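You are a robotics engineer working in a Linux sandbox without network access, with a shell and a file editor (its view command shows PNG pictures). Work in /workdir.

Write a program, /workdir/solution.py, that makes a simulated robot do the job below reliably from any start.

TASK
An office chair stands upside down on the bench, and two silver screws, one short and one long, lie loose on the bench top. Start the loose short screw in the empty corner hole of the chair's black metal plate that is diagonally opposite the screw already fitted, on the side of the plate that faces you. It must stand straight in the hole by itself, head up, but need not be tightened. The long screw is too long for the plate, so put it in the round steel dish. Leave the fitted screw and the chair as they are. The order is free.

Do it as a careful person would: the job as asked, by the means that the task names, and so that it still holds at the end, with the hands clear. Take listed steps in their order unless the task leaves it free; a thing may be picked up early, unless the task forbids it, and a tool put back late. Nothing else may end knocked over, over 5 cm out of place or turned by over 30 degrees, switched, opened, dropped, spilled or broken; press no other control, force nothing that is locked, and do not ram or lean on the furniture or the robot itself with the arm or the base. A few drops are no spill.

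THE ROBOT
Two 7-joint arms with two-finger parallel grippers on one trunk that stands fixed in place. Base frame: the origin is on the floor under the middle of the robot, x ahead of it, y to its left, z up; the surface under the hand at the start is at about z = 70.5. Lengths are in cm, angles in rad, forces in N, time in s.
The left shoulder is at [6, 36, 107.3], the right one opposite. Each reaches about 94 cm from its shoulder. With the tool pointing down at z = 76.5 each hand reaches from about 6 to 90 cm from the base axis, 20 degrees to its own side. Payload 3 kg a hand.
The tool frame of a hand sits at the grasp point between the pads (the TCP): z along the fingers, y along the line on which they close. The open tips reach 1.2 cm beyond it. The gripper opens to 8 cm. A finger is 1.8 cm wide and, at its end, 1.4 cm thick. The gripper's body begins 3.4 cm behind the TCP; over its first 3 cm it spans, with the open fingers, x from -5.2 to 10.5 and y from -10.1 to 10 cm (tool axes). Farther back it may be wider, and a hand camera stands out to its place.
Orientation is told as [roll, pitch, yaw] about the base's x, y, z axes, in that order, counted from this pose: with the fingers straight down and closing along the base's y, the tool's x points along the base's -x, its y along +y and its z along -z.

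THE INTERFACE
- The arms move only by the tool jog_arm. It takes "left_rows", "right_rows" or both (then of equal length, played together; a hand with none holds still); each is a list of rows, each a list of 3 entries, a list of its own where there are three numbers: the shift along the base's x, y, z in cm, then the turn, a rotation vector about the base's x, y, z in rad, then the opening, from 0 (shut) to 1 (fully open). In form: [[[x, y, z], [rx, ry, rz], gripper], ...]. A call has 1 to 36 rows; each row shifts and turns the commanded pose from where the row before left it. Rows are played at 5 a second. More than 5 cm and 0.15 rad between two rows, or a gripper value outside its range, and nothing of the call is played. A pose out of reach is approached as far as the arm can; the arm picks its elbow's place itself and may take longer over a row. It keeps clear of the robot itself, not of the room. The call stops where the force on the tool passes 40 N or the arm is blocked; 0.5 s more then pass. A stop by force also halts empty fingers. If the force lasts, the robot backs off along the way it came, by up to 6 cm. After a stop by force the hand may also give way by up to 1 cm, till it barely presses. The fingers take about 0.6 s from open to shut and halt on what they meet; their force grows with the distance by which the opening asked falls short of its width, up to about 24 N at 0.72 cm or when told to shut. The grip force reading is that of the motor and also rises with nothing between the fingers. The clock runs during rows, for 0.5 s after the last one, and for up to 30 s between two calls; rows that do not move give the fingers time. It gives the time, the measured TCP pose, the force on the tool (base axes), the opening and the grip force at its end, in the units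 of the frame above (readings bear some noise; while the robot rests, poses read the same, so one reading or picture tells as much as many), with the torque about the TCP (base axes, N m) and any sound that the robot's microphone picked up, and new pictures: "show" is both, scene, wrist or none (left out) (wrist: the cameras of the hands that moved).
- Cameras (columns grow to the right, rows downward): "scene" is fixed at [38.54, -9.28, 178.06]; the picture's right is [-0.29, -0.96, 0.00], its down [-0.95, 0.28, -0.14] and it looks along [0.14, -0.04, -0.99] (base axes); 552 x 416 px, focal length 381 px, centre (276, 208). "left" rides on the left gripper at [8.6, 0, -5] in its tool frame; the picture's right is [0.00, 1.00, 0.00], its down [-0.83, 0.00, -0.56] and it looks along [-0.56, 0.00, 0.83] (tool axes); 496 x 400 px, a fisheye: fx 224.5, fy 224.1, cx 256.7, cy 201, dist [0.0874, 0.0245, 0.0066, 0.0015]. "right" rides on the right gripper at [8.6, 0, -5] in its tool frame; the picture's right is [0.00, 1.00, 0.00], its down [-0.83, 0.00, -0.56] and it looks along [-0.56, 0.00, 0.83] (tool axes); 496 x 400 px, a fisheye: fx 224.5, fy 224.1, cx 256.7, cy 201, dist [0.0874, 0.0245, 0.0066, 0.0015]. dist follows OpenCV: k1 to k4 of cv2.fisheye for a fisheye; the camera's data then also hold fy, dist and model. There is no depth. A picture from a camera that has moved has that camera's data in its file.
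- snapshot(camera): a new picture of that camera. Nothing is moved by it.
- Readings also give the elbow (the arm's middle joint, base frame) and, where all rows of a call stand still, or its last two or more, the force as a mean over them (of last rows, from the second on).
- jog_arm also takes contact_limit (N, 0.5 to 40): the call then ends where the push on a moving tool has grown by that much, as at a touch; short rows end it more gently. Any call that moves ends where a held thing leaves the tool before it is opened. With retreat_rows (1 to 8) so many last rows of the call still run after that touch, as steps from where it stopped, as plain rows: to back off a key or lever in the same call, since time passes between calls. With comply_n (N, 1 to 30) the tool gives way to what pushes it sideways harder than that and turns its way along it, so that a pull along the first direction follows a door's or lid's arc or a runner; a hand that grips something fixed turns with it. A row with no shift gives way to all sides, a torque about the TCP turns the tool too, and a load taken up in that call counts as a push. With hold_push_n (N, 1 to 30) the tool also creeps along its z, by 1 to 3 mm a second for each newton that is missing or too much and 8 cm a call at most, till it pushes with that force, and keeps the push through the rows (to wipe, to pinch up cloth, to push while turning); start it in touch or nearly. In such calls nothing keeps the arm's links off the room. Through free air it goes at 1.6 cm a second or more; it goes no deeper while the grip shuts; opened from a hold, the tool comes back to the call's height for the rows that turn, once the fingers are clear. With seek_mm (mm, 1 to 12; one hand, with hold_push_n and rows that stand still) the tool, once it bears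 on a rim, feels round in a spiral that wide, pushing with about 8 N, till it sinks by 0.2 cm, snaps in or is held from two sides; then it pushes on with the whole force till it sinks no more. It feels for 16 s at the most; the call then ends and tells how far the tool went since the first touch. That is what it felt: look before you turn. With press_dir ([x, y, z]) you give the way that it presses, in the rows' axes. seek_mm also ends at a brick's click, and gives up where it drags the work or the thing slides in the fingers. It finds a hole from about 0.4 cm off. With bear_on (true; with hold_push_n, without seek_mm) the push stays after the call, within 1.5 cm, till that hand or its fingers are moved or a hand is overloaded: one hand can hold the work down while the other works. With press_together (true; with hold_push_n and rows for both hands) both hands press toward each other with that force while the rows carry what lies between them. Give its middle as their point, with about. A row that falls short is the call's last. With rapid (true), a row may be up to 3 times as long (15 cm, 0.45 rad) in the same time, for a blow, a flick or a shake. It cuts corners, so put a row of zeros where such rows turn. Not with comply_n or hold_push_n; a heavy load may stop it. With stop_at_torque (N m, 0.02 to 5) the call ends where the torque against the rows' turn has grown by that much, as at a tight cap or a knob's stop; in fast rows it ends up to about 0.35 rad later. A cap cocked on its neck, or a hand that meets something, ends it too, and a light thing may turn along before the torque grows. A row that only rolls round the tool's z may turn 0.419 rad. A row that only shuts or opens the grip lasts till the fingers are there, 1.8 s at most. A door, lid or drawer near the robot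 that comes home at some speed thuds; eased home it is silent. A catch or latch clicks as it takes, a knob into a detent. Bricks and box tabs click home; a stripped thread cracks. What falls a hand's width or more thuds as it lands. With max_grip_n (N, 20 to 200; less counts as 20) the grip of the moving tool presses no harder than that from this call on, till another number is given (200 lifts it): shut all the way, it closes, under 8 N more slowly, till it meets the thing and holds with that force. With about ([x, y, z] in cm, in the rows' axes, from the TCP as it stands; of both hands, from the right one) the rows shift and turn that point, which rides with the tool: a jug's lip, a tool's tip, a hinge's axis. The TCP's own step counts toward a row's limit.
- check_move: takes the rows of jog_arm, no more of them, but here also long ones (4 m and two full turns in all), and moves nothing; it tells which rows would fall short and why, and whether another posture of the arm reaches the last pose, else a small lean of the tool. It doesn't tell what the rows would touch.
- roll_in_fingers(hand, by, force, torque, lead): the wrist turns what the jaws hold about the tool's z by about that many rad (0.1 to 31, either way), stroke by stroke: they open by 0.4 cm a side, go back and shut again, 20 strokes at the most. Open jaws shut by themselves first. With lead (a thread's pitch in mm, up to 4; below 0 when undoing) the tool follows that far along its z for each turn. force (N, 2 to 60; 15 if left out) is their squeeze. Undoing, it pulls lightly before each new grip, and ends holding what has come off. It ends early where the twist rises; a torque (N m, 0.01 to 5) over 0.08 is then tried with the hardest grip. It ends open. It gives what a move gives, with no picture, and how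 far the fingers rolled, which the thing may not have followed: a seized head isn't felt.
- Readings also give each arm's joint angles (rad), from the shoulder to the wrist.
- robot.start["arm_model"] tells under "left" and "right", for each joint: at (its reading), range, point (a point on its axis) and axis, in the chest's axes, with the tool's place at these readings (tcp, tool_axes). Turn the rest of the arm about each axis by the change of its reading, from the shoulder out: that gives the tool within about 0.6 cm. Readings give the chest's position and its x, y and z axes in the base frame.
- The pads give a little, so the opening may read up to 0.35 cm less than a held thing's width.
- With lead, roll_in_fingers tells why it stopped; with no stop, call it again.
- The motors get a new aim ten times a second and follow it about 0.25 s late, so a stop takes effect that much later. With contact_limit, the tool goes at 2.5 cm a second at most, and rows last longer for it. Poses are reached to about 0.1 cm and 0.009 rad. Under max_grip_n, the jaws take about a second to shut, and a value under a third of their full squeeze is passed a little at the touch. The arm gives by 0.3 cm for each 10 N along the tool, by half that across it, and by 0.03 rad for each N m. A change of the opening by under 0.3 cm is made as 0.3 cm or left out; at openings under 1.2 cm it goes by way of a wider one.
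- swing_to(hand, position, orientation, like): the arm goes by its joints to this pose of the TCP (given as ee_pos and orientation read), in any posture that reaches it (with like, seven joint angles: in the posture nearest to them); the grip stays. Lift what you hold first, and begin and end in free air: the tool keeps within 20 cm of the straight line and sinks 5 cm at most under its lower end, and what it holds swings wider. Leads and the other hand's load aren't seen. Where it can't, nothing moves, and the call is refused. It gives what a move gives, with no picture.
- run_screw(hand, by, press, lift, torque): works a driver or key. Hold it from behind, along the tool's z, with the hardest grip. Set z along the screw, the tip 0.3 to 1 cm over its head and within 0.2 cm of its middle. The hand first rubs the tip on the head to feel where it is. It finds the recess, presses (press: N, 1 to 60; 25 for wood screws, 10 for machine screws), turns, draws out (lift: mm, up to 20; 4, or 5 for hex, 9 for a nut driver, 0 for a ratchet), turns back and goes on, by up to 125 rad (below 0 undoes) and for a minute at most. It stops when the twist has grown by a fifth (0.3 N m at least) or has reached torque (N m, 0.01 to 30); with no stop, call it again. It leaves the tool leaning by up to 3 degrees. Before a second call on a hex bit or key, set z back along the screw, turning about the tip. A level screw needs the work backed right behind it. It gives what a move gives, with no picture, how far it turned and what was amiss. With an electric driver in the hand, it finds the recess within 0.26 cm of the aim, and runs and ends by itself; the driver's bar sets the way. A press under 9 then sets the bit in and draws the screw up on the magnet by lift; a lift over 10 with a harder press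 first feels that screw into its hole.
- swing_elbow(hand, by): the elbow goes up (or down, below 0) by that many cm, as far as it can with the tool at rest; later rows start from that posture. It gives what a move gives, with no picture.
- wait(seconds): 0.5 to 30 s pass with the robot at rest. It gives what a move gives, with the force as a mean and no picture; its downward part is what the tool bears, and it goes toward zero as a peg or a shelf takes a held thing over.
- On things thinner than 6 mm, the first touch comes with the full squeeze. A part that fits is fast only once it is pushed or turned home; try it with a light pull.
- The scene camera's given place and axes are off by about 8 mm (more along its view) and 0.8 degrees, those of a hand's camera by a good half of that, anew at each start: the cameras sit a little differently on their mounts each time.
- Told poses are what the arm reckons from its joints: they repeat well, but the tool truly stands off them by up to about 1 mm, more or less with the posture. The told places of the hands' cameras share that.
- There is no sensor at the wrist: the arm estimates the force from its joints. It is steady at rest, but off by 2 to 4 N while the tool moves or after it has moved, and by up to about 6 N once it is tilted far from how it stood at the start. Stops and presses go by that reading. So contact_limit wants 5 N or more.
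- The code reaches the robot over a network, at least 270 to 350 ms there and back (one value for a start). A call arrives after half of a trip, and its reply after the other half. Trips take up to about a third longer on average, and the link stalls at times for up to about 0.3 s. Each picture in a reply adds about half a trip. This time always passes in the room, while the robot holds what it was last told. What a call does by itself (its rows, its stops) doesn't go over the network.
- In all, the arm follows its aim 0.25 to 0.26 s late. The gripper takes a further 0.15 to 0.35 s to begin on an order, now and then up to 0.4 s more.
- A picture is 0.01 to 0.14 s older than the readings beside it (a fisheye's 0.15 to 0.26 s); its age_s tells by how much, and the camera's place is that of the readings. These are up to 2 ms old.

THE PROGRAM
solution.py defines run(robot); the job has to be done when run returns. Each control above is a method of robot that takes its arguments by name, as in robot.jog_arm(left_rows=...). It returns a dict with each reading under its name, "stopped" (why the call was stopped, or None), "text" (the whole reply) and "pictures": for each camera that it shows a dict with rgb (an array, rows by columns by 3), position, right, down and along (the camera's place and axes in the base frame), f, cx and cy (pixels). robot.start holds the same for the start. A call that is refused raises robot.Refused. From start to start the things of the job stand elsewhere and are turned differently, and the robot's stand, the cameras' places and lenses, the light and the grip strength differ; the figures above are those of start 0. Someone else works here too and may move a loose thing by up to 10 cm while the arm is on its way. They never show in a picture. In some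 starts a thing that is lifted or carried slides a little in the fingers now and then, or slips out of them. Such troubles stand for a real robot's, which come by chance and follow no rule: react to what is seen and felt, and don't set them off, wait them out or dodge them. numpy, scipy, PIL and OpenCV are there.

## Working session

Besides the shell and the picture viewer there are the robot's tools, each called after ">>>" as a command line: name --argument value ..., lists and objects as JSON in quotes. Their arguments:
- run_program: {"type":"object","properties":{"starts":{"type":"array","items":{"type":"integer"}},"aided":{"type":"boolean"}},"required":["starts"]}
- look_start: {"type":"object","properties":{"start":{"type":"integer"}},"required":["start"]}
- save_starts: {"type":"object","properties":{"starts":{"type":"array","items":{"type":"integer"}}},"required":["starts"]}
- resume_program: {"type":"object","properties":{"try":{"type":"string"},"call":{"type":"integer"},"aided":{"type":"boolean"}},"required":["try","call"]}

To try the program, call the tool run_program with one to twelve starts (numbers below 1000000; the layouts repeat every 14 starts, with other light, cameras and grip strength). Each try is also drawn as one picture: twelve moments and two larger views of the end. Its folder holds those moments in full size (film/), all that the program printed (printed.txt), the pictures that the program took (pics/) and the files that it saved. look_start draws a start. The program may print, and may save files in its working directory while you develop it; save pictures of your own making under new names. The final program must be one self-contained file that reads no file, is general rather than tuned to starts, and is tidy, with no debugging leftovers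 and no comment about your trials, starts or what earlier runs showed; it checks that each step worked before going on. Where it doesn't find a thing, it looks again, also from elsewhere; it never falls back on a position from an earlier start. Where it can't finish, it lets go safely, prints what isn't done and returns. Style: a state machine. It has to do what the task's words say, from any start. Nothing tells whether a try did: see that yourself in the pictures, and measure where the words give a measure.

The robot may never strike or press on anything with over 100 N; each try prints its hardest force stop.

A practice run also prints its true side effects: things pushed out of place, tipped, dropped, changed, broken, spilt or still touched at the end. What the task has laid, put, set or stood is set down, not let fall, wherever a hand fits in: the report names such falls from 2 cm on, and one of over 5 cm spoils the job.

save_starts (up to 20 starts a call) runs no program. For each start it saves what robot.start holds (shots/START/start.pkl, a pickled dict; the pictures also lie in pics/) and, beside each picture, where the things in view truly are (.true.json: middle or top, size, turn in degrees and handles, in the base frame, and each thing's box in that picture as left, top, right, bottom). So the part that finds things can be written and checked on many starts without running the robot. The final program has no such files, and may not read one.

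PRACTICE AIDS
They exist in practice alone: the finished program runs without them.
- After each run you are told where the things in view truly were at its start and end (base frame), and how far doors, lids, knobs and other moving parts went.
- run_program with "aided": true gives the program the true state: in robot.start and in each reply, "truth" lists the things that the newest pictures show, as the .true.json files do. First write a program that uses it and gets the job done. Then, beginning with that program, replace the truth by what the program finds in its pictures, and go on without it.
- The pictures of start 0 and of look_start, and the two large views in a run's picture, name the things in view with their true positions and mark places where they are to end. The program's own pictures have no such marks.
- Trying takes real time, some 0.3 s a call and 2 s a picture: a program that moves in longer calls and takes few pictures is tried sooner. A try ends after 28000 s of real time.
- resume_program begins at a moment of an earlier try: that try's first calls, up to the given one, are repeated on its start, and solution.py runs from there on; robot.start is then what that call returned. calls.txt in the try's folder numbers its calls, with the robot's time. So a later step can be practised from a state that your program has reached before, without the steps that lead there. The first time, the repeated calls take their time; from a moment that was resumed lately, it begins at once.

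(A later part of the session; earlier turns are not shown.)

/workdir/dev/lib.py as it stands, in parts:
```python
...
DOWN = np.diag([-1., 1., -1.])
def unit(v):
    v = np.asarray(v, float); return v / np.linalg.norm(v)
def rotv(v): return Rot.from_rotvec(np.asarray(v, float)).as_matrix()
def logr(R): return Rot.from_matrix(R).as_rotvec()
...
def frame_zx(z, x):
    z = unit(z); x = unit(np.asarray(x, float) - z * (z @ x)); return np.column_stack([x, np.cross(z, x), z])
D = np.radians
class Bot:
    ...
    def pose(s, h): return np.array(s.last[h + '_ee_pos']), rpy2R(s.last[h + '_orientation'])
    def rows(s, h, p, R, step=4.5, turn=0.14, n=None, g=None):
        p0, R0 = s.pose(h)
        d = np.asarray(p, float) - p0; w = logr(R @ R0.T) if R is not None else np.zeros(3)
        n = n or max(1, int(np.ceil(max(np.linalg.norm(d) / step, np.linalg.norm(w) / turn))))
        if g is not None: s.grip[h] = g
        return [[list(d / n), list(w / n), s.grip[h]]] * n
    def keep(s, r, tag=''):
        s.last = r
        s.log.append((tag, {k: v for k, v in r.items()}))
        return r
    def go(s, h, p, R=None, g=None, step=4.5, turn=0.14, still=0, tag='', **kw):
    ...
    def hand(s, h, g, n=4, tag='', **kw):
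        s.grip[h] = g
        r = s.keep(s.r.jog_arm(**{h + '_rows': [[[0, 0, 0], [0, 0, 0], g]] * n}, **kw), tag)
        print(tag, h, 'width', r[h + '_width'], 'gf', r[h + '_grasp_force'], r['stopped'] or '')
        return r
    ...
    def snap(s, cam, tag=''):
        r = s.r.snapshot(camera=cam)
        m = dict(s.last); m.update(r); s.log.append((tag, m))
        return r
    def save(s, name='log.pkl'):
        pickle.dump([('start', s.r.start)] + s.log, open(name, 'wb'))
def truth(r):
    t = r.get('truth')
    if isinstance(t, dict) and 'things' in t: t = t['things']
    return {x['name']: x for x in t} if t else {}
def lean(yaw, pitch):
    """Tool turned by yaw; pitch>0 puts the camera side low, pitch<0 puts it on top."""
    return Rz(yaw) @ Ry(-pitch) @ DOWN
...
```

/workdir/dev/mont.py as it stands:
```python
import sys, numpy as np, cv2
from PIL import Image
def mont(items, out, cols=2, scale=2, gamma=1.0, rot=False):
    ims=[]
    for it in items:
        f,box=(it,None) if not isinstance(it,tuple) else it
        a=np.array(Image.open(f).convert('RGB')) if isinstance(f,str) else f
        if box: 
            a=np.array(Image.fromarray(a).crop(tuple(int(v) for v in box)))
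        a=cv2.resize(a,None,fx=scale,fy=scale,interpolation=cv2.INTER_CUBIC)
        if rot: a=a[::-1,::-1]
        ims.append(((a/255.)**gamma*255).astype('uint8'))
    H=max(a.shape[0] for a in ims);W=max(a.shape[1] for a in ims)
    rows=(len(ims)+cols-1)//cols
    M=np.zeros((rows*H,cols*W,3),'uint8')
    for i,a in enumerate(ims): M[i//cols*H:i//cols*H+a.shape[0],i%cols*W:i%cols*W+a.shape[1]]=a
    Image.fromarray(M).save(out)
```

>>> run_program --starts '[0]' --aided true

```text
start 0: the program ran to its end; ended at 26 s after 17 calls; force stops 0; side effects: none; picture: runs/005_start0/film.png
truly, at the start (base frame, cm): short screw middle [53.9, 3.6, 71.0], turned -90.0 degrees; near right plate hole top [85.5, 1.1, 78.0], turned -90.0 degrees; long screw middle [53.5, 17.6, 71.0], turned -90.0 degrees; screw dish middle [36.5, -28.1, 71.8], turned 105.0 degrees; castor middle [63.0, 8.6, 116.7], turned -90.0 degrees; castor socket middle [85.7, -16.7, 113.5], turned to 0.0 degrees (shut 0.0, open 360.0); gas lift middle [92.9, 12.5, 106.1], slid to -0.0 (shut -10.0, open 0.0); stubby screwdriver middle [57.7, -35.9, 72.1], turned 87.0 degrees; five-star base middle [92.9, 12.5, 112.1], turned to -0.0 degrees (shut 0.0, open 360.0); tilt housing middle [93.1, 11.8, 84.0], turned to -0.0 degrees (shut 0.0, open 12.0); red screwdriver middle [88.8, 29.0, 80.0], turned -175.0 degrees; tilt mechanism middle [92.8, 13.1, 80.3], turned -78.0 degrees; tension knob middle [94.5, 5.2, 85.2], turned to 360.0 degrees (shut 0.0, open 1440.0); chair seat middle [94.4, 14.2, 74.5], turned -90.0 degrees; lint roller middle [68.5, -62.1, 73.1], turned -86.0 degrees
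truly, at the end (base frame, cm): short screw middle [53.9, 3.6, 71.0], turned -90.0 degrees; near right plate hole top [85.5, 1.1, 78.0], turned -90.0 degrees; long screw middle [53.5, 17.6, 71.0], turned -90.0 degrees; screw dish middle [36.5, -28.1, 71.8], turned 105.0 degrees; chair seat middle [94.4, 14.2, 74.5], turned -90.0 degrees; tilt mechanism middle [92.8, 13.1, 80.3], turned -78.0 degrees; tilt housing middle [93.1, 11.8, 84.0], turned to -0.0 degrees (shut 0.0, open 12.0); tension knob middle [94.5, 5.2, 85.2], turned to 360.0 degrees (shut 0.0, open 1440.0); stubby screwdriver middle [57.7, -35.9, 72.1], turned 87.0 degrees; castor middle [63.0, 8.6, 116.7], turned -90.0 degrees
truly, parts that move: castor socket turns from 0 (shut) to 360 (open) degrees: 0 at the start, 0 to 0 on the way, 0 at the end; gas lift slides from -100 (shut) to 0 (open) mm: -0 at the start, -0 to -0 on the way, -0 at the end; five-star base turns from 0 (shut) to 360 (open) degrees: -0 at the start, -0 to -0 on the way, -0 at the end; tilt housing turns from 0 (shut) to 12 (open) degrees: -0 at the start, -0 to -0 on the way, -0 at the end; tension knob turns from 0 (shut) to 1440 (open) degrees: 360 at the start, 360 to 360 on the way, 360 at the end
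L left at [39.96 34.99 92.  ] err [-0.04 -0.01  0.  ] rerr 0.004 F [0.4, 1.3, 1.2] w 8.0 q [0.051, -0.358, -0.026, 2.902, -0.012, 0.593, 0.037] 
R right at [ 48.02 -25.01  85.98] err [ 0.02 -0.01 -0.02] rerr 0.003 F [-1.0, -0.4, 0.0] w 8.0 q [0.108, 0.089, 0.143, 2.62, -0.033, 0.435, 0.281] 
R right at [55.97  3.65 75.12] err [-0.03  0.05  0.12] rerr 0.005 F [-2.6, -0.9, 0.5] w 8.0 q [0.403, 0.956, 0.26, 1.452, 0.03, 1.117, 0.572] 
S [0, 0, 0] [55.97  3.65 75.12] [0.002 0.435 0.005] [50.23  3.61 83.3 ] [ 1.614  0.024 -9.869]
S [0, 0, 0] [55.97  3.65 75.12] [0.002 0.435 0.005] [50.23  3.61 83.3 ] [ 1.614  0.024 -9.869]
S [0.03, 0, 0] [56.07  3.61 75.12] [0.002 0.436 0.005] [50.3   3.58 83.31] [ 1.615  0.023 -9.869]
S [0.03, 0, 0] [56.03  3.62 75.12] [0.002 0.435 0.005] [50.27  3.59 83.32] [ 1.615  0.023 -9.869]
S [0, 0.05, 0] [56.05  3.67 75.13] [0.002 0.436 0.005] [50.29  3.61 83.33] [ 1.616  0.023 -9.869]
S [0, 0.05, 0] [56.06  3.62 75.14] [0.002 0.435 0.005] [50.3   3.55 83.34] [ 1.617  0.024 -9.869]
S [0, 0, 0.1] [56.05  3.62 75.03] [0.001 0.436 0.005] [50.3   3.55 83.23] [ 1.617  0.023 -9.869]
S [2, 0, 0] [56.    3.58 75.07] [0.001 0.436 0.005] [50.24  3.54 83.27] [ 1.606  0.022 -9.87 ]
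S [-2, 0, 0] [56.02  3.63 75.1 ] [0.002 0.435 0.005] [50.26  3.6  83.27] [ 1.624  0.025 -9.867]
S [0, 3, 0] [55.96  3.65 75.07] [0.    0.436 0.005] [50.21  3.63 83.27] [ 1.61   0.017 -9.869]
S [0, -3, 0] [56.    3.66 75.09] [0.002 0.435 0.005] [50.28  3.64 83.29] [ 1.621  0.028 -9.868]
S [0, 0, 3] [56.04  3.6  75.07] [0.002 0.435 0.005] [50.26  3.58 83.25] [ 1.625  0.024 -9.867]
S [0, 0, -3] [56.04  3.66 75.13] [0.002 0.437 0.005] [50.3   3.62 83.33] [ 1.615  0.024 -9.869]
S [0, 0, 0] [56.05  3.65 75.13] [0.001 0.435 0.006] [50.3   3.61 83.33] [ 1.618  0.024 -9.868]
```

```bash
cd /workdir/dev; cat >> lib.py <<'EOF'
class Arm:
    def __init__(s, start, h):
        m = start['arm_model'][h]; o = np.array(start['chest position']); A = np.array(start['chest axes']).T
        s.at = np.array(m['at']); s.lo, s.hi = np.array(m['range']).T
        s.pt = np.array(m['point']) @ A.T + o; s.ax = np.array([unit(A @ a) for a in m['axis']])
        s.tcp = A @ m['tcp'] + o; u, _, v = np.linalg.svd(A @ np.array(m['tool_axes']).T); s.R = u @ v
    def fk(s, q):
        R = np.eye(3); t = np.zeros(3); P = []; A = []
        for i in range(7):
            p = R @ s.pt[i] + t; a = R @ s.ax[i]; P.append(p); A.append(a)
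            Q = cv2.Rodrigues(a * (q[i] - s.at[i]))[0]; R = Q @ R; t = Q @ (t - p) + p
        return R @ s.tcp + t, R @ s.R, np.array(P), np.array(A)
    def ik(s, p, R, q, margin=0.05, n=60):
        q = np.clip(np.array(q, float), s.lo + margin, s.hi - margin)
        for _ in range(n):
            t, Q, P, A = s.fk(q)
            e = np.r_[(p - t) / 30, cv2.Rodrigues(R @ Q.T)[0].ravel()]
            if np.linalg.norm(e) < 1e-3: return q
            J = np.vstack([np.cross(A, t - P).T / 30, A.T])
            dq = J.T @ np.linalg.solve(J @ J.T + 0.002 * np.eye(6), e)
            q = np.clip(q + dq * min(1, 0.4 / np.abs(dq).max()), s.lo + margin, s.hi - margin)
        return None
EOF
cd ..; cat > dev/ik1.py <<'EOF'
import sys,pickle; sys.path.insert(0,'dev')
from lib import *
s=pickle.load(open('shots/0/start.pkl','rb'))
rng=np.random.default_rng(0)
def sols(a,p,R,N=60):
    out=[]
    for i in range(N):
        q=rng.uniform(a.lo,a.hi); q[0]=rng.uniform(-1.2,1.8); q[1]=rng.uniform(0,1.5); q[2]=rng.uniform(-1.5,1.5);q[3]=rng.uniform(.8,2.6)
        q=a.ik(np.array(p),R,q)
        if q is not None and q[3]>.47 and q[1]>-0.5 and abs(q[2])<2: out.append(q)
    return sorted(out,key=lambda q:q[2])
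a=Arm(s,'right')
for p,R in (([53.1,4.1,72],lean(D(-31),D(28))),([48.1,9.1,72],lean(D(-31),D(28))),([48.1,-6,72],lean(D(-31),D(28))),([85.5,1.1,80.5],lean(D(205),D(-53))),([80.4,-8.9,80.5],lean(D(200),D(-53)))):
    print(p)
    S=sols(a,p,R)
    for q in S[::max(1,len(S)//9)]:
        t,Q,P,A=a.fk(q); print('  ',q,'elbow',P[3].round(),'wrist',P[4].round(),'margin',np.minimum(q-a.lo,a.hi-q).min().round(2))
EOF
python3 dev/ik1.py
```

```text
[53.1, 4.1, 72]
   [ 1.951  1.678 -1.21   1.823  1.413  0.876  0.796] elbow [  2.  -4. 101.] wrist [37.  7. 87.] margin 0.05
   [ 1.859  1.471 -1.07   1.838  1.188  0.686  0.852] elbow [  4.  -3. 107.] wrist [37.  6. 88.] margin 0.26
   [ 1.83   1.419 -1.032  1.845  1.121  0.639  0.877] elbow [  5.  -3. 108.] wrist [37.  6. 88.] margin 0.31
   [ 1.778  1.334 -0.966  1.858  0.998  0.564  0.93 ] elbow [  6.  -3. 110.] wrist [37.  5. 88.] margin 0.39
   [ 1.718  1.251 -0.897  1.875  0.851  0.492  1.004] elbow [  8.  -4. 112.] wrist [37.  5. 88.] margin 0.48
   [ 1.686  1.212 -0.864  1.884  0.773  0.461  1.048] elbow [  9.  -4. 113.] wrist [38.  5. 88.] margin 0.52
   [ 1.624  1.143 -0.802  1.901  0.612  0.408  1.145] elbow [ 10.  -5. 115.] wrist [38.  4. 89.] margin 0.58
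   [ 1.495  1.03  -0.69   1.928  0.267  0.345  1.372] elbow [ 14.  -6. 118.] wrist [39.  2. 89.] margin 0.7
   [ 1.014  0.83  -0.271  1.891 -0.711  0.438  2.027] elbow [ 23. -13. 123.] wrist [44.  1. 92.] margin 0.05
[48.1, 9.1, 72]
   [ 1.937  1.423 -1.045  1.823  1.06   0.701  1.027] elbow [  1.  -4. 108.] wrist [32. 10. 88.] margin 0.31
   [ 1.698  1.11  -0.777  1.884  0.469  0.461  1.347] elbow [  8.  -5. 116.] wrist [34.  8. 89.] margin 0.62
   [ 1.571  1.008 -0.664  1.902  0.159  0.417  1.55 ] elbow [ 11.  -6. 119.] wrist [35.  7. 90.] margin 0.53
   [ 1.563  1.001 -0.657  1.903  0.137  0.416  1.565] elbow [ 11.  -6. 119.] wrist [35.  7. 90.] margin 0.51
   [ 1.541  0.988 -0.638  1.903  0.087  0.414  1.599] elbow [ 12.  -6. 119.] wrist [35.  6. 90.] margin 0.48
   [ 1.466  0.945 -0.574  1.903 -0.08   0.414  1.711] elbow [ 14.  -7. 120.] wrist [36.  6. 91.] margin 0.37
   [ 1.446  0.935 -0.556  1.903 -0.122  0.415  1.739] elbow [ 14.  -7. 120.] wrist [36.  6. 91.] margin 0.34
   [ 1.339  0.89  -0.461  1.894 -0.327  0.435  1.875] elbow [ 16.  -8. 121.] wrist [37.  6. 92.] margin 0.2
   [ 1.307  0.879 -0.431  1.89  -0.383  0.444  1.912] elbow [ 17.  -9. 122.] wrist [38.  6. 92.] margin 0.17
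   [ 1.187  0.847 -0.316  1.875 -0.567  0.485  2.027] elbow [ 19. -10. 122.] wrist [39.  6. 92.] margin 0.05
   [ 1.187  0.847 -0.316  1.875 -0.567  0.485  2.027] elbow [ 19. -10. 122.] wrist [39.  6. 92.] margin 0.05
   [ 1.187  0.847 -0.316  1.875 -0.567  0.485  2.027] elbow [ 19. -10. 122.] wrist [39.  6. 92.] margin 0.05
   [ 1.187  0.847 -0.316  1.875 -0.567  0.485  2.027] elbow [ 19. -10. 122.] wrist [39.  6. 92.] margin 0.05
   [ 1.187  0.847 -0.316  1.875 -0.567  0.485  2.027] elbow [ 19. -10. 122.] wrist [39.  6. 92.] margin 0.05
   [ 1.187  0.847 -0.316  1.875 -0.567  0.485  2.027] elbow [ 19. -10. 122.] wrist [39.  6. 92.] margin 0.05
[48.1, -6, 72]
   [ 2.155  1.678 -1.134  2.177  1.649  0.853  0.578] elbow [ -5.  -6. 100.] wrist [32. -2. 87.] margin 0.05
   [ 2.029  1.441 -1.033  2.178  1.483  0.618  0.579] elbow [ -2.  -4. 107.] wrist [32. -2. 87.] margin 0.29
   [ 1.752  1.08  -0.798  2.226  1.027  0.244  0.772] elbow [  6.  -5. 117.] wrist [32. -3. 87.] margin 0.65
   [ 1.377  1.115 -0.73   1.668 -2.812 -0.494 -1.885] elbow [ 17.  -7. 116.] wrist [46.  5. 92.] margin 0.05
   [ 1.483  0.859 -0.674  2.319  0.05   0.074  1.497] elbow [ 14.  -8. 123.] wrist [35. -8. 90.] margin 0.58
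   [ 1.4    0.813 -0.656  2.308 -0.318  0.085  1.783] elbow [ 16. -10. 124.] wrist [37. -9. 91.] margin 0.29
   [ 1.299  0.768 -0.605  2.279 -0.638  0.125  2.027] elbow [ 18. -11. 125.] wrist [ 39. -10.  92.] margin 0.05
   [ 1.299  0.768 -0.605  2.279 -0.638  0.125  2.027] elbow [ 18. -11. 125.] wrist [ 39. -10.  92.] margin 0.05
   [ 1.198  1.015 -0.397  1.668  2.812 -0.494 -1.327] elbow [ 20.  -8. 117.] wrist [43.  7. 89.] margin 0.05
   [ 1.198  1.015 -0.397  1.668  2.812 -0.494 -1.327] elbow [ 20.  -8. 117.] wrist [43.  7. 89.] margin 0.05
[85.5, 1.1, 80.5]
   [ 0.405  1.335 -0.015  0.994 -0.317 -0.118 -2.836] elbow [ 36. -23. 107.] wrist [ 67. -10.  86.] margin 0.39
   [ 0.491  1.342  0.007  0.969  0.487 -0.106 -3.598] elbow [ 35. -21. 106.] wrist [65. -4. 87.] margin 0.05
   [ 0.316  1.363  0.069  0.898 -0.845 -0.058 -2.415] elbow [ 37. -25. 106.] wrist [ 69. -13.  88.] margin 0.36
   [ 0.243  1.389  0.207  0.847 -1.114  0.001 -2.283] elbow [ 37. -27. 105.] wrist [ 70. -13.  88.] margin 0.34
   [ 0.23   1.394  0.237  0.84  -1.158  0.013 -2.268] elbow [ 37. -27. 105.] wrist [ 70. -13.  88.] margin 0.33
   [ 0.228  1.394  0.239  0.84  -1.166  0.014 -2.262] elbow [ 37. -27. 105.] wrist [ 70. -13.  88.] margin 0.33
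   [ 0.227  1.395  0.241  0.839 -1.167  0.014 -2.263] elbow [ 37. -27. 105.] wrist [ 70. -13.  88.] margin 0.33
   [ 0.225  1.396  0.246  0.838 -1.173  0.017 -2.262] elbow [ 37. -27. 105.] wrist [ 70. -13.  88.] margin 0.33
   [ 0.223  1.397  0.251  0.837 -1.179  0.018 -2.26 ] elbow [ 37. -27. 105.] wrist [ 70. -13.  88.] margin 0.33
   [ 0.157  1.427  0.406  0.815 -1.375  0.078 -2.215] elbow [ 37. -28. 104.] wrist [ 71. -14.  89.] margin 0.3
   [-0.105  1.678  1.172  0.854 -2.075  0.379 -2.303] elbow [ 38. -32. 101.] wrist [ 70. -13.  88.] margin 0.05
[80.4, -8.9, 80.5]
   [ 1.278  1.667 -1.275  1.462  2.488  0.599  2.027] elbow [ 23.  -8. 102.] wrist [60. -8. 90.] margin 0.05
   [ 0.7    1.202 -0.674  1.456 -0.668 -0.512 -1.988] elbow [ 34. -19. 113.] wrist [ 66. -23.  90.] margin 0.06
   [ 0.677  1.086 -0.34   1.236  2.46   0.084  1.017] elbow [ 32. -18. 115.] wrist [65. -7. 97.] margin 0.4
   [ 0.543  1.07  -0.178  1.175  2.616  0.016  0.715] elbow [ 34. -21. 115.] wrist [67. -8. 98.] margin 0.25
   [ 0.45   1.071 -0.081  1.13   2.812 -0.021  0.422] elbow [ 35. -23. 115.] wrist [ 68. -10.  99.] margin 0.05
   [ 0.25   1.071  0.079  1.13  -2.812 -0.021 -0.421] elbow [ 37. -28. 115.] wrist [ 71. -16.  99.] margin 0.05
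   [ 0.205  1.069  0.124  1.151 -2.706 -0.004 -0.573] elbow [ 37. -29. 115.] wrist [ 71. -18.  99.] margin 0.16
   [ 0.044  1.082  0.313  1.227 -2.478  0.073 -0.974] elbow [ 37. -32. 115.] wrist [ 70. -20.  97.] margin 0.38
   [-0.177  1.158  0.606  1.312 -2.369  0.205 -1.346] elbow [ 38. -37. 114.] wrist [ 69. -22.  95.] margin 0.49
   [-0.516  1.52   1.141  1.434 -2.434  0.509 -1.884] elbow [ 37. -45. 105.] wrist [ 66. -23.  91.] margin 0.21
```

```bash
cd /workdir/dev; cat >> lib.py <<'EOF'
def tru(r, tag=''):
    t = r.get('truth'); t = t['things'] if isinstance(t, dict) else t
    for x in t or []:
        if x['name'] == 'short screw' and x['centre'][0] < 92: print('   TRUTH', tag, x)
def settle(b, h, p, R, tol=0.04, n=4, tag=''):
    for i in range(n):
        q, Q = b.pose(h)
        if np.linalg.norm(q - p) < tol: break
        b.keep(b.r.jog_arm(**{h + '_rows': b.rows(h, p, R) + [[[0, 0, 0], [0, 0, 0], b.grip[h]]]}))
    q, Q = b.pose(h); print(tag, 'settled', i, q - p, logr(Q @ R.T))
EOF
cat > exp5.py <<'EOF'
def run(robot):
    b = Bot(robot); T = truth(robot.start)
    S = np.array(T['short screw']['centre']); H = np.array(T['near right plate hole']['top'])
    try:
        b.go('left', [40, 40, 92], DOWN, tag='L')
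        b.go('right', [48, -20, 84], DOWN, tag='R', g=0.4)
        yaw = D(-31); head = S - 0.95 * np.array([np.cos(yaw), np.sin(yaw), 0]); head[2] = 71.15
        R = lean(yaw, D(30)); g = np.array([0.3, 0, 0.92])
        p = head - R @ g
        b.go('right', [50, 0, 78], lean(yaw, 0), tag='R')
        b.go('right', p + [0, 0, 3], R, tag='R')
        b.go('right', p, R, tag='R', step=1, still=1); settle(b, 'right', p, R)
        tru(b.snap('right', 'around'))
        b.hand('right', 0, 6); tru(b.snap('right', 'shut'))
        b.go('right', p + [0, 0, 4], R, tag='lift', step=1, still=1); tru(b.snap('right', 'lifted'))
        b.go('right', [48, -12, 84], lean(0, 0), tag='R')
        b.go('right', [48, -12, 84], lean(D(90), 0), tag='R')
        b.go('right', [48, -12, 84], lean(D(180), D(-20)), tag='R')
        Ri = lean(D(205), D(-51))
        b.go('right', [60, -5, 86], Ri, tag='R', still=1); tru(b.snap('right', 'upright'))
        # left camera from the side
        Rl = frame_zx([0.1, -0.9, -0.1], [0, 0, -1])
        b.go('left', [50, 25, 88], lean(D(-85), D(20)), tag='L')
        b.go('left', [59, 10, 87], lean(D(-85), D(35)), tag='L', still=1); tru(b.snap('left', 'side'))
        b.go('left', [50, 25, 88], lean(D(-85), D(20)), tag='L')
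        b.go('right', H + [-4, -2, 7], Ri, tag='R', still=1); tru(b.snap('right', 'near'))
    finally:
        b.save()
EOF
cat lib.py exp5.py > ../solution.py
```

```text
(no output)
```

>>> run_program --starts '[0]' --aided true

```text
start 0: the program ran to its end; ended at 43 s after 25 calls; force stops 0; side effects: screw short is still touched; picture: runs/006_start0/film.png
truly, at the start (base frame, cm): short screw middle [53.9, 3.6, 71.0], turned -90.0 degrees; near right plate hole top [85.5, 1.1, 78.0], turned -90.0 degrees; long screw middle [53.5, 17.6, 71.0], turned -90.0 degrees; screw dish middle [36.5, -28.1, 71.8], turned 105.0 degrees; castor middle [63.0, 8.6, 116.7], turned -90.0 degrees; castor socket middle [85.7, -16.7, 113.5], turned to 0.0 degrees (shut 0.0, open 360.0); gas lift middle [92.9, 12.5, 106.1], slid to -0.0 (shut -10.0, open 0.0); stubby screwdriver middle [57.7, -35.9, 72.1], turned 87.0 degrees; five-star base middle [92.9, 12.5, 112.1], turned to -0.0 degrees (shut 0.0, open 360.0); tilt housing middle [93.1, 11.8, 84.0], turned to -0.0 degrees (shut 0.0, open 12.0); red screwdriver middle [88.8, 29.0, 80.0], turned -175.0 degrees; tilt mechanism middle [92.8, 13.1, 80.3], turned -78.0 degrees; tension knob middle [94.5, 5.2, 85.2], turned to 360.0 degrees (shut 0.0, open 1440.0); chair seat middle [94.4, 14.2, 74.5], turned -90.0 degrees; lint roller middle [68.5, -62.1, 73.1], turned -86.0 degrees
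truly, at the end (base frame, cm): short screw middle [82.3, -0.6, 83.6], turned -172.0 degrees; near right plate hole top [85.5, 1.1, 78.0], turned -90.0 degrees; long screw middle [53.5, 17.6, 71.0], turned -90.0 degrees; screw dish middle [36.5, -28.1, 71.8], turned 105.0 degrees; tension knob middle [94.5, 5.2, 85.2], turned to 360.0 degrees (shut 0.0, open 1440.0); tilt housing middle [93.1, 11.8, 84.0], turned to -0.0 degrees (shut 0.0, open 12.0); tilt mechanism middle [92.8, 13.1, 80.3], turned -78.0 degrees; chair seat middle [94.4, 14.2, 74.5], turned -90.0 degrees; height lever middle [101.9, 16.9, 84.5], turned to -0.0 degrees (shut 0.0, open 12.0); gas lift middle [92.9, 12.5, 106.1], slid to -0.0 (shut -10.0, open 0.0); short screw middle [96.4, 24.2, 77.9], turned -70.0 degrees; five-star base middle [92.9, 12.5, 112.1], turned to -0.0 degrees (shut 0.0, open 360.0); castor socket middle [85.7, -16.7, 113.5], turned to 0.0 degrees (shut 0.0, open 360.0); red screwdriver middle [88.8, 29.0, 80.0], turned -175.0 degrees; castor middle [63.0, 8.6, 116.7], turned -90.0 degrees
truly, parts that move: castor socket turns from 0 (shut) to 360 (open) degrees: 0 at the start, 0 to 0 on the way, 0 at the end; gas lift slides from -100 (shut) to 0 (open) mm: -0 at the start, -0 to -0 on the way, -0 at the end; five-star base turns from 0 (shut) to 360 (open) degrees: -0 at the start, -0 to -0 on the way, -0 at the end; tilt housing turns from 0 (shut) to 12 (open) degrees: -0 at the start, -0 to -0 on the way, -0 at the end; tension knob turns from 0 (shut) to 1440 (open) degrees: 360 at the start, 360 to 360 on the way, 360 at the end; height lever turns from 0 (shut) to 12 (open) degrees: -0 at the start, -0 to -0 on the way, -0 at the end
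 0.006 F [0.5, -0.9, 0.0] w 3.2 q [1.23, 0.806, -0.473, 1.957, -0.471, 0.403, 1.869] 
R right at [52.83  4.32 72.17] err [-0.08  0.13  0.07] rerr 0.006 F [-0.2, -2.3, -1.8] w 3.2 q [1.279, 0.901, -0.511, 1.927, -0.363, 0.358, 1.827] 
 settled 3 [-0.034  0.008 -0.007] [-0.001 -0.006 -0.003]
   TRUTH  {'name': 'short screw', 'centre': [53.9, 3.6, 71.0], 'size': [1.3, 1.3, 2.6], 'yaw': -90.0, 'tilt': 81, 'foot_top_z': [70.0, 72.0]}
 right width 1.16 gf 24.1 
   TRUTH  {'name': 'short screw', 'centre': [53.9, 3.6, 71.0], 'size': [1.3, 1.3, 2.6], 'yaw': -90.0, 'tilt': 81, 'foot_top_z': [70.0, 72.0]}
lift right at [52.93  4.12 76.12] err [ 0.02 -0.07  0.02] rerr 0.006 F [-0.1, -1.1, -0.4] w 1.16 q [1.342, 0.822, -0.574, 1.977, -0.295, 0.394, 1.744] 
   TRUTH  {'name': 'short screw', 'centre': [53.9, 3.6, 75.0], 'size': [1.3, 1.3, 2.6], 'yaw': -88.0, 'tilt': 81, 'foot_top_z': [74.0, 76.0]}
R right at [ 47.96 -11.97  83.92] err [-0.04  0.03 -0.08] rerr 0.005 F [-0.6, -0.3, -0.4] w 1.16 q [0.522, 0.25, -0.002, 2.454, 0.01, 0.44, 0.515] 
R right at [ 48.02 -12.02  84.04] err [ 0.02 -0.02  0.04] rerr 0.006 F [-0.1, 0.4, -0.9] w 1.16 q [0.244, 0.255, 0.255, 2.454, -0.141, 0.442, -0.953] 
R right at [ 48.   -11.96  84.03] err [0.   0.04 0.03] rerr 0.007 F [0.2, -0.9, -0.7] w 1.16 q [0.328, 0.253, 0.084, 2.499, -1.211, 0.169, -1.553] 
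R right at [60.09 -5.03 86.  ] err [ 0.09 -0.03  0.  ] rerr 0.005 F [2.2, -2.2, -0.2] w 1.16 q [0.164, 0.503, 0.326, 2.04, -2.756, 0.295, -0.485] 
   TRUTH  {'name': 'short screw', 'centre': [60.9, -4.7, 84.6], 'size': [1.3, 1.3, 2.6], 'yaw': -172.0, 'tilt': 3, 'foot_top_z': [83.2, 85.9]}
L left at [50.05 25.02 87.94] err [ 0.05  0.02 -0.06] rerr 0.006 F [-1.3, 0.0, 1.0] w 8.0 q [0.503, 0.08, -0.293, 2.562, 0.778, 0.527, -1.96] 
L left at [58.99 10.02 87.  ] err [-0.01  0.02  0.  ] rerr 0.006 F [-0.8, 0.4, 0.0] w 8.0 q [0.532, 0.396, -0.154, 2.147, 1.171, 0.651, -2.072] 
   TRUTH  {'name': 'short screw', 'centre': [60.9, -4.7, 84.6], 'size': [1.3, 1.3, 2.6], 'yaw': -172.0, 'tilt': 3, 'foot_top_z': [83.3, 85.9]}
L left at [49.96 24.99 88.01] err [-0.04 -0.01  0.01] rerr 0.01 F [0.0, -1.0, 0.3] w 8.0 q [0.511, 0.073, -0.297, 2.569, 0.775, 0.518, -1.946] 
R right at [81.51 -0.94 84.98] err [ 0.01 -0.04 -0.02] rerr 0.002 F [0.3, -2.8, -0.5] w 1.16 q [-0.061, 1.183, 0.611, 1.211, -1.852, 0.187, -1.868] 
   TRUTH  {'name': 'short screw', 'centre': [82.3, -0.6, 83.6], 'size': [1.3, 1.3, 2.6], 'yaw': -172.0, 'tilt': 3, 'foot_top_z': [82.2, 84.9]}
```

```bash
cd /workdir; python3 -c "
import sys,glob; sys.path.insert(0,'dev')
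from mont import *
fs=sorted(glob.glob('runs/006_start0/pics/*.png'))[3:]
print(fs)
mont([(f,(176,200,336,360)) for f in fs],'pics/m.png',3,3.5,0.7)
"
```

```text
['runs/006_start0/pics/012_right.png', 'runs/006_start0/pics/015_right.png', 'runs/006_start0/pics/017_right.png', 'runs/006_start0/pics/024_right.png', 'runs/006_start0/pics/028_left.png', 'runs/006_start0/pics/032_right.png']
```

View /workdir/pics/m.png

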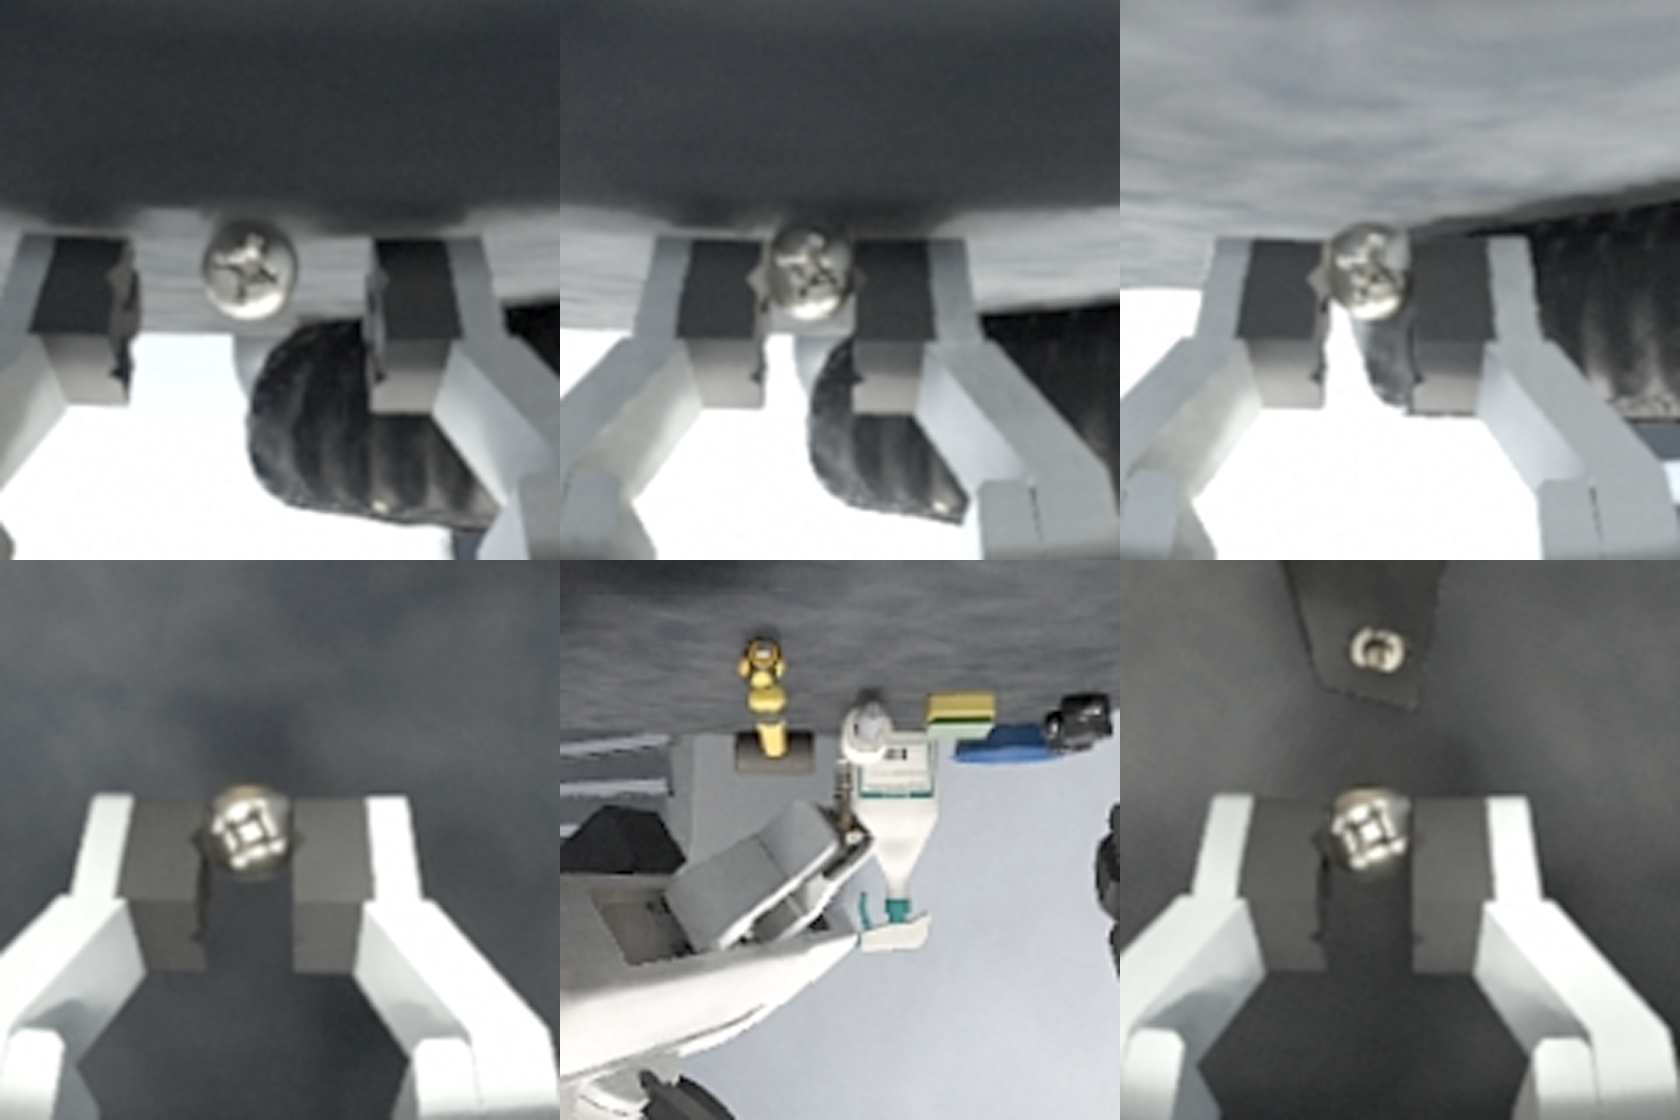

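```bash
cd /workdir/dev; cat > exp6.py <<'EOF'
def run(robot):
    b = Bot.__new__(Bot); b.r = robot; b.log = []; b.grip = {'left': 1, 'right': 0}
    b.last = robot.wait(seconds=0.5)
    try:
        p, R = b.pose('right')
        p = p + [3.17, 1.66, -3.0]
        b.go('right', p, R, still=1); settle(b, 'right', p, R); tru(b.snap('right', 'above'))
        for dz in (0.5, 0.75, 1.0, 1.2, 1.4, 1.55):
            r = b.go('right', p - [0, 0, dz], R, still=2, step=0.1, contact_limit=6, show='wrist'); tru(r)
            if r['stopped']: break
        tru(b.hand('right', 0.3, 6, show='wrist'))
        p, R = b.pose('right')
        tru(b.go('right', p + [-1.5, -0.7, 3], R, still=2, step=1, show='wrist'))
        tru(b.go('right', p + [-7, -3, 3], R, still=2, step=2, show='wrist'))
    finally:
        b.save()
EOF
cat lib.py exp6.py > ../solution.py
```

```text
(no output)
```

>>> resume_program --try "runs/006_start0" --call 25 --aided true

```text
start 0: the program ran to its end; ended at 67 s after 14 calls; force stops 0; side effects: none; picture: runs/007_start0/film.png
truly, at the start (base frame, cm): short screw middle [53.9, 3.6, 71.0], turned -90.0 degrees; near right plate hole top [85.5, 1.1, 78.0], turned -90.0 degrees; long screw middle [53.5, 17.6, 71.0], turned -90.0 degrees; screw dish middle [36.5, -28.1, 71.8], turned 105.0 degrees; castor middle [63.0, 8.6, 116.7], turned -90.0 degrees; castor socket middle [85.7, -16.7, 113.5], turned to 0.0 degrees (shut 0.0, open 360.0); gas lift middle [92.9, 12.5, 106.1], slid to -0.0 (shut -10.0, open 0.0); stubby screwdriver middle [57.7, -35.9, 72.1], turned 87.0 degrees; five-star base middle [92.9, 12.5, 112.1], turned to -0.0 degrees (shut 0.0, open 360.0); tilt housing middle [93.1, 11.8, 84.0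], turned to -0.0 degrees (shut 0.0, open 12.0); red screwdriver middle [88.8, 29.0, 80.0], turned -175.0 degrees; tilt mechanism middle [92.8, 13.1, 80.3], turned -78.0 degrees; tension knob middle [94.5, 5.2, 85.2], turned to 360.0 degrees (shut 0.0, open 1440.0); chair seat middle [94.4, 14.2, 74.5], turned -90.0 degrees; lint roller middle [68.5, -62.1, 73.1], turned -86.0 degrees
truly, at the end (base frame, cm): short screw middle [85.0, 1.1, 79.5], turned -177.0 degrees; near right plate hole top [85.5, 1.1, 78.0], turned -90.0 degrees; long screw middle [53.5, 17.6, 71.0], turned -90.0 degrees; screw dish middle [36.5, -28.1, 71.8], turned 105.0 degrees; tension knob middle [94.5, 5.2, 85.2], turned to 360.0 degrees (shut 0.0, open 1440.0); tilt housing middle [93.1, 11.8, 84.0], turned to -0.0 degrees (shut 0.0, open 12.0); tilt mechanism middle [92.8, 13.1, 80.3], turned -78.0 degrees; chair seat middle [94.4, 14.2, 74.5], turned -90.0 degrees; gas lift middle [92.9, 12.5, 106.1], slid to -0.0 (shut -10.0, open 0.0); height lever middle [101.9, 16.9, 84.5], turned to -0.0 degrees (shut 0.0, open 12.0); short screw middle [96.4, 24.2, 77.9], turned -70.0 degrees; castor socket middle [85.7, -16.7, 113.5], turned to -0.0 degrees (shut 0.0, open 360.0); five-star base middle [92.9, 12.5, 112.0], turned to -0.0 degrees (shut 0.0, open 360.0); castor middle [63.0, 8.6, 116.7], turned -90.0 degrees; red screwdriver middle [88.8, 29.0, 80.0], turned -175.0 degrees; stubby screwdriver middle [57.7, -35.9, 72.1], turned 87.0 degrees
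truly, parts that move: castor socket turns from 0 (shut) to 360 (open) degrees: 0 at the start, 0 to 0 on the way, -0 at the end; gas lift slides from -100 (shut) to 0 (open) mm: -0 at the start, -0 to -0 on the way, -0 at the end; five-star base turns from 0 (shut) to 360 (open) degrees: -0 at the start, -0 to -0 on the way, -0 at the end; tilt housing turns from 0 (shut) to 12 (open) degrees: -0 at the start, -0 to -0 on the way, -0 at the end; tension knob turns from 0 (shut) to 1440 (open) degrees: 360 at the start, 360 to 360 on the way, 360 at the end; height lever turns from 0 (shut) to 12 (open) degrees: -0 at the start, -0 to -0 on the way, -0 at the end
 right at [84.69  0.77 82.02] err [0.03 0.04 0.04] rerr 0.002 F [1.4, -3.1, -0.8] w 1.16 q [0.016, 1.391, 0.654, 0.946, -1.642, 0.204, -2.166] 
 settled 3 [0.   0.05 0.06] [0. 0. 0.]
   TRUTH  {'name': 'short screw', 'centre': [85.5, 1.1, 80.6], 'size': [1.3, 1.3, 2.6], 'yaw': -173.0, 'tilt': 5, 'foot_top_z': [79.2, 81.9]}
 right at [84.63  0.65 81.47] err [-0.03 -0.08 -0.01] rerr 0.0 F [1.1, -2.8, -1.0] w 1.16 q [0.017, 1.401, 0.649, 0.935, -1.644, 0.197, -2.166] 
   TRUTH  {'name': 'short screw', 'centre': [85.5, 1.0, 80.0], 'size': [1.3, 1.3, 2.6], 'yaw': -173.0, 'tilt': 5, 'foot_top_z': [78.7, 81.3]}
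 right at [84.66  0.72 81.24] err [ 0.   -0.01  0.01] rerr 0.0 F [1.1, -3.3, 0.0] w 1.16 q [0.023, 1.41, 0.649, 0.925, -1.642, 0.197, -2.169] 
   TRUTH  {'name': 'short screw', 'centre': [85.5, 1.1, 79.8], 'size': [1.3, 1.3, 2.6], 'yaw': -173.0, 'tilt': 4, 'foot_top_z': [78.4, 81.1]}
 right at [84.66  0.72 81.23] err [ 0.   -0.01  0.25] rerr 0.002 F [-0.3, -3.7, 3.6] w 1.16 q [0.024, 1.41, 0.648, 0.923, -1.644, 0.194, -2.166] 
   TRUTH  {'name': 'short screw', 'centre': [85.5, 1.1, 79.8], 'size': [1.3, 1.3, 2.6], 'yaw': -173.0, 'tilt': 4, 'foot_top_z': [78.4, 81.1]}
 right at [84.74  0.77 81.21] err [0.08 0.04 0.43] rerr 0.008 F [0.1, -3.1, -0.3] w 1.16 q [0.028, 1.415, 0.642, 0.913, -1.644, 0.187, -2.162] stopped in row 6 (right hand): the force on the tool changed by as much as was asked; the commanded pose now lies on the row's line, as far along as the tool got
   TRUTH  {'name': 'short screw', 'centre': [85.5, 1.1, 79.8], 'size': [1.3, 1.3, 2.6], 'yaw': -173.0, 'tilt': 2, 'foot_top_z': [78.5, 81.1]}
 right width 2.36 gf 0.1 
   TRUTH  {'name': 'short screw', 'centre': [85.0, 1.1, 79.5], 'size': [1.3, 1.3, 2.6], 'yaw': -177.0, 'tilt': 30, 'foot_top_z': [78.1, 81.0]}
 right at [83.22 -0.02 84.11] err [-0.03 -0.09 -0.1 ] rerr 0.0 F [-0.1, -1.6, -0.8] w 2.36 q [-0.01, 1.264, 0.595, 1.087, -1.73, 0.175, -1.997] 
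   TRUTH  {'name': 'short screw', 'centre': [85.0, 1.1, 79.5], 'size': [1.3, 1.3, 2.6], 'yaw': -177.0, 'tilt': 30, 'foot_top_z': [78.1, 81.0]}
 right at [77.81 -2.19 84.33] err [0.06 0.04 0.12] rerr 0.002 F [1.5, -1.8, -1.3] w 2.36 q [-0.075, 1.065, 0.565, 1.365, -2.149, 0.173, -1.496] 
   TRUTH  {'name': 'short screw', 'centre': [85.0, 1.1, 79.5], 'size': [1.3, 1.3, 2.6], 'yaw': -177.0, 'tilt': 30, 'foot_top_z': [78.1, 81.0]}
```

```bash
cd /workdir; python3 -c "
import sys,glob; sys.path.insert(0,'dev')
from mont import *
fs=sorted(glob.glob('runs/007_start0/pics/*right.png'))[-8:]
print(fs)
mont([(f,(206,230,296,320)) for f in fs[:-2]]+[(fs[-2],(206,200,296,290)),(fs[-1],(206,100,296,190))],'pics/m.png',4,4.5,0.7)
"
```

```text
['runs/007_start0/pics/041_right.png', 'runs/007_start0/pics/042_right.png', 'runs/007_start0/pics/044_right.png', 'runs/007_start0/pics/045_right.png', 'runs/007_start0/pics/046_right.png', 'runs/007_start0/pics/048_right.png', 'runs/007_start0/pics/049_right.png', 'runs/007_start0/pics/050_right.png']
```

View /workdir/pics/m.png

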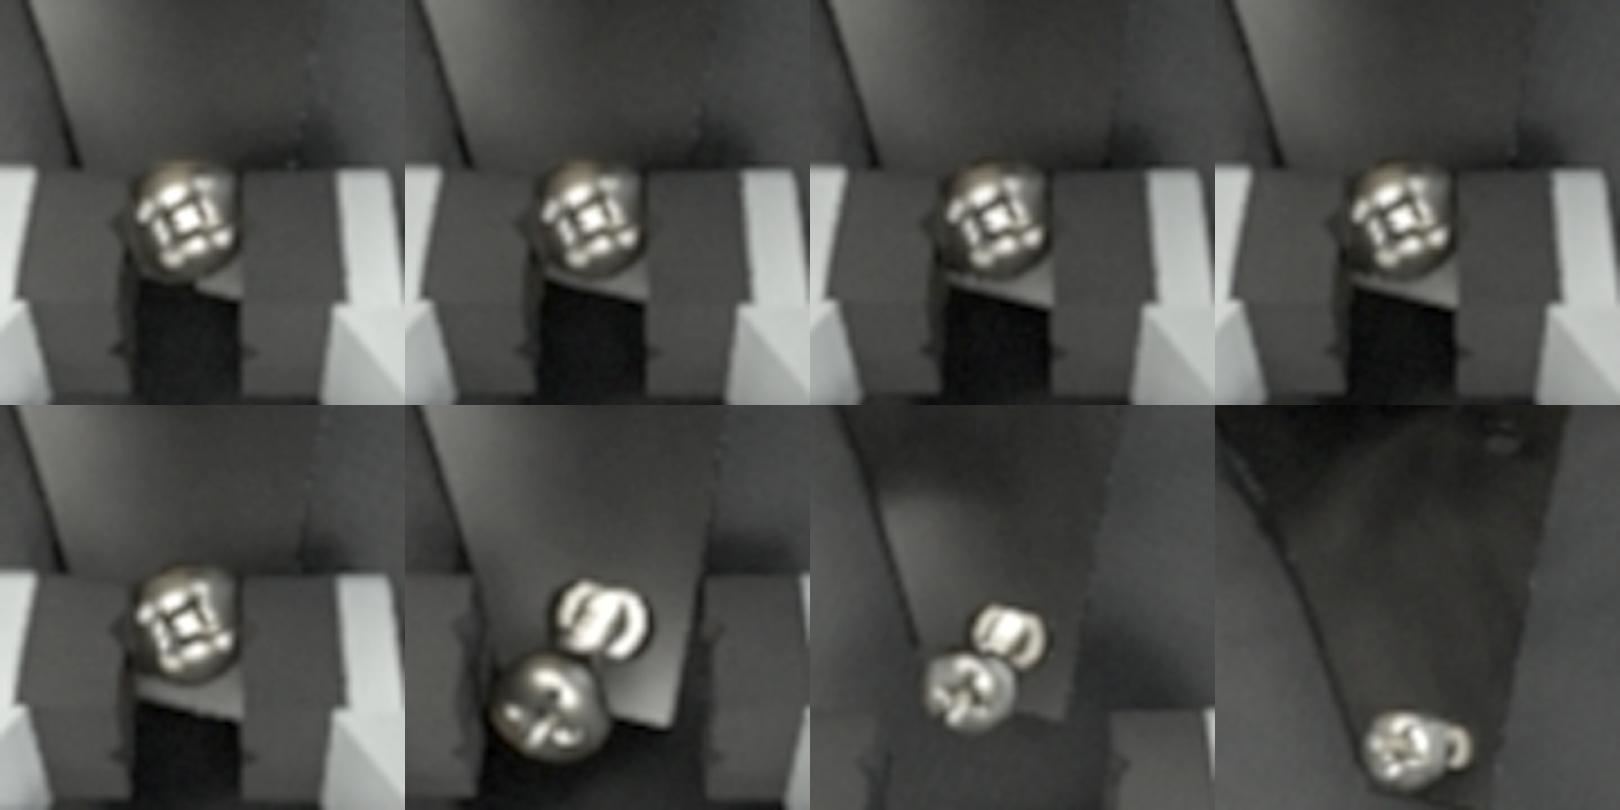

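```bash
cd /workdir/dev; cat >> lib.py <<'EOF'
def the_screw(r):
    t = r.get('truth'); t = t['things'] if isinstance(t, dict) else t
    for x in t or []:
        if x['name'] == 'short screw' and x['centre'][0] < 92 and x['centre'][1] < 20: return x
def resumed(robot, grip):
    b = Bot.__new__(Bot); b.r = robot; b.log = []; b.grip = grip
    b.last = robot.wait(seconds=0.5); return b
def vernier(b, p, R, n=10, seed=0):
    from scipy.optimize import least_squares
    rng = np.random.default_rng(seed); obs = []
    for i in range(n):
        a = 2 * np.pi * i / n; w = np.array([np.cos(a), np.sin(a), 0]) * rng.uniform(0.12, 0.2)
        r = b.keep(b.r.jog_arm(right_rows=b.rows('right', p + rng.uniform(-.3, .3, 3), rotv(w) @ R) + [[[0, 0, 0], [0, 0, 0], b.grip['right']]], show='wrist'), 'vernier')
        s = the_screw(r)
        if s: obs.append((*b.pose('right'), np.array(s['centre']), s['tilt']))
    C = np.array([Q.T @ (c - q) for q, Q, c, t in obs]); c = C.mean(0)
    ax = lambda v: rotv([v[0], v[1], 0]) @ [0, 0, -1]
    f = least_squares(lambda v: [np.degrees(np.arccos(-(Q @ R.T @ ax(v))[2])) - t for q, Q, _, t in obs], [0, 0])
    s = R.T @ ax(f.x)
    print('vernier centre', c, C.std(0), 'axis', s, 'theta', np.degrees(np.arctan2(-s[0], s[2])), 'side', np.degrees(np.arcsin(s[1])), 'res', f.fun)
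    return c, s
def upright(R, s):
    v = R @ s; w = np.cross(v, [0, 0, -1]); return rotv(w / max(np.linalg.norm(w), 1e-9) * np.arcsin(np.linalg.norm(w))) @ R
EOF
cat > exp7.py <<'EOF'
def run(robot):
    b = resumed(robot, {'left': 1, 'right': 0})
    try:
        p, R = b.pose('right')
        c, s = vernier(b, p + [1.5, 0.8, -0.5], R, 12)
        R = upright(R, s); tip = c + 1.3 * s
        H = np.array([85.46, 1.1, 78.5])
        p = H - R @ tip
        for off in ([0, 0], [.06, 0], [-.06, 0], [0, .06], [0, -.06], [.12, 0], [-.12, 0], [0, .12], [0, -.12], [0, 0]):
            q = p + [off[0], off[1], 0]
            b.go('right', q + [0, 0, 0.6], R, still=1); settle(b, 'right', q + [0, 0, 0.45], R)
            r = b.go('right', q - [0, 0, 0.7], R, still=2, step=0.1, contact_limit=5, show='wrist')
            t, Q = b.pose('right'); print('PECK', off, 'tip', t + Q @ tip - H, 'F', r['right_wrist_force'], the_screw(r), r['stopped'])
    finally:
        b.save()
EOF
cat lib.py exp7.py > ../solution.py
```

```text
(no output)
```

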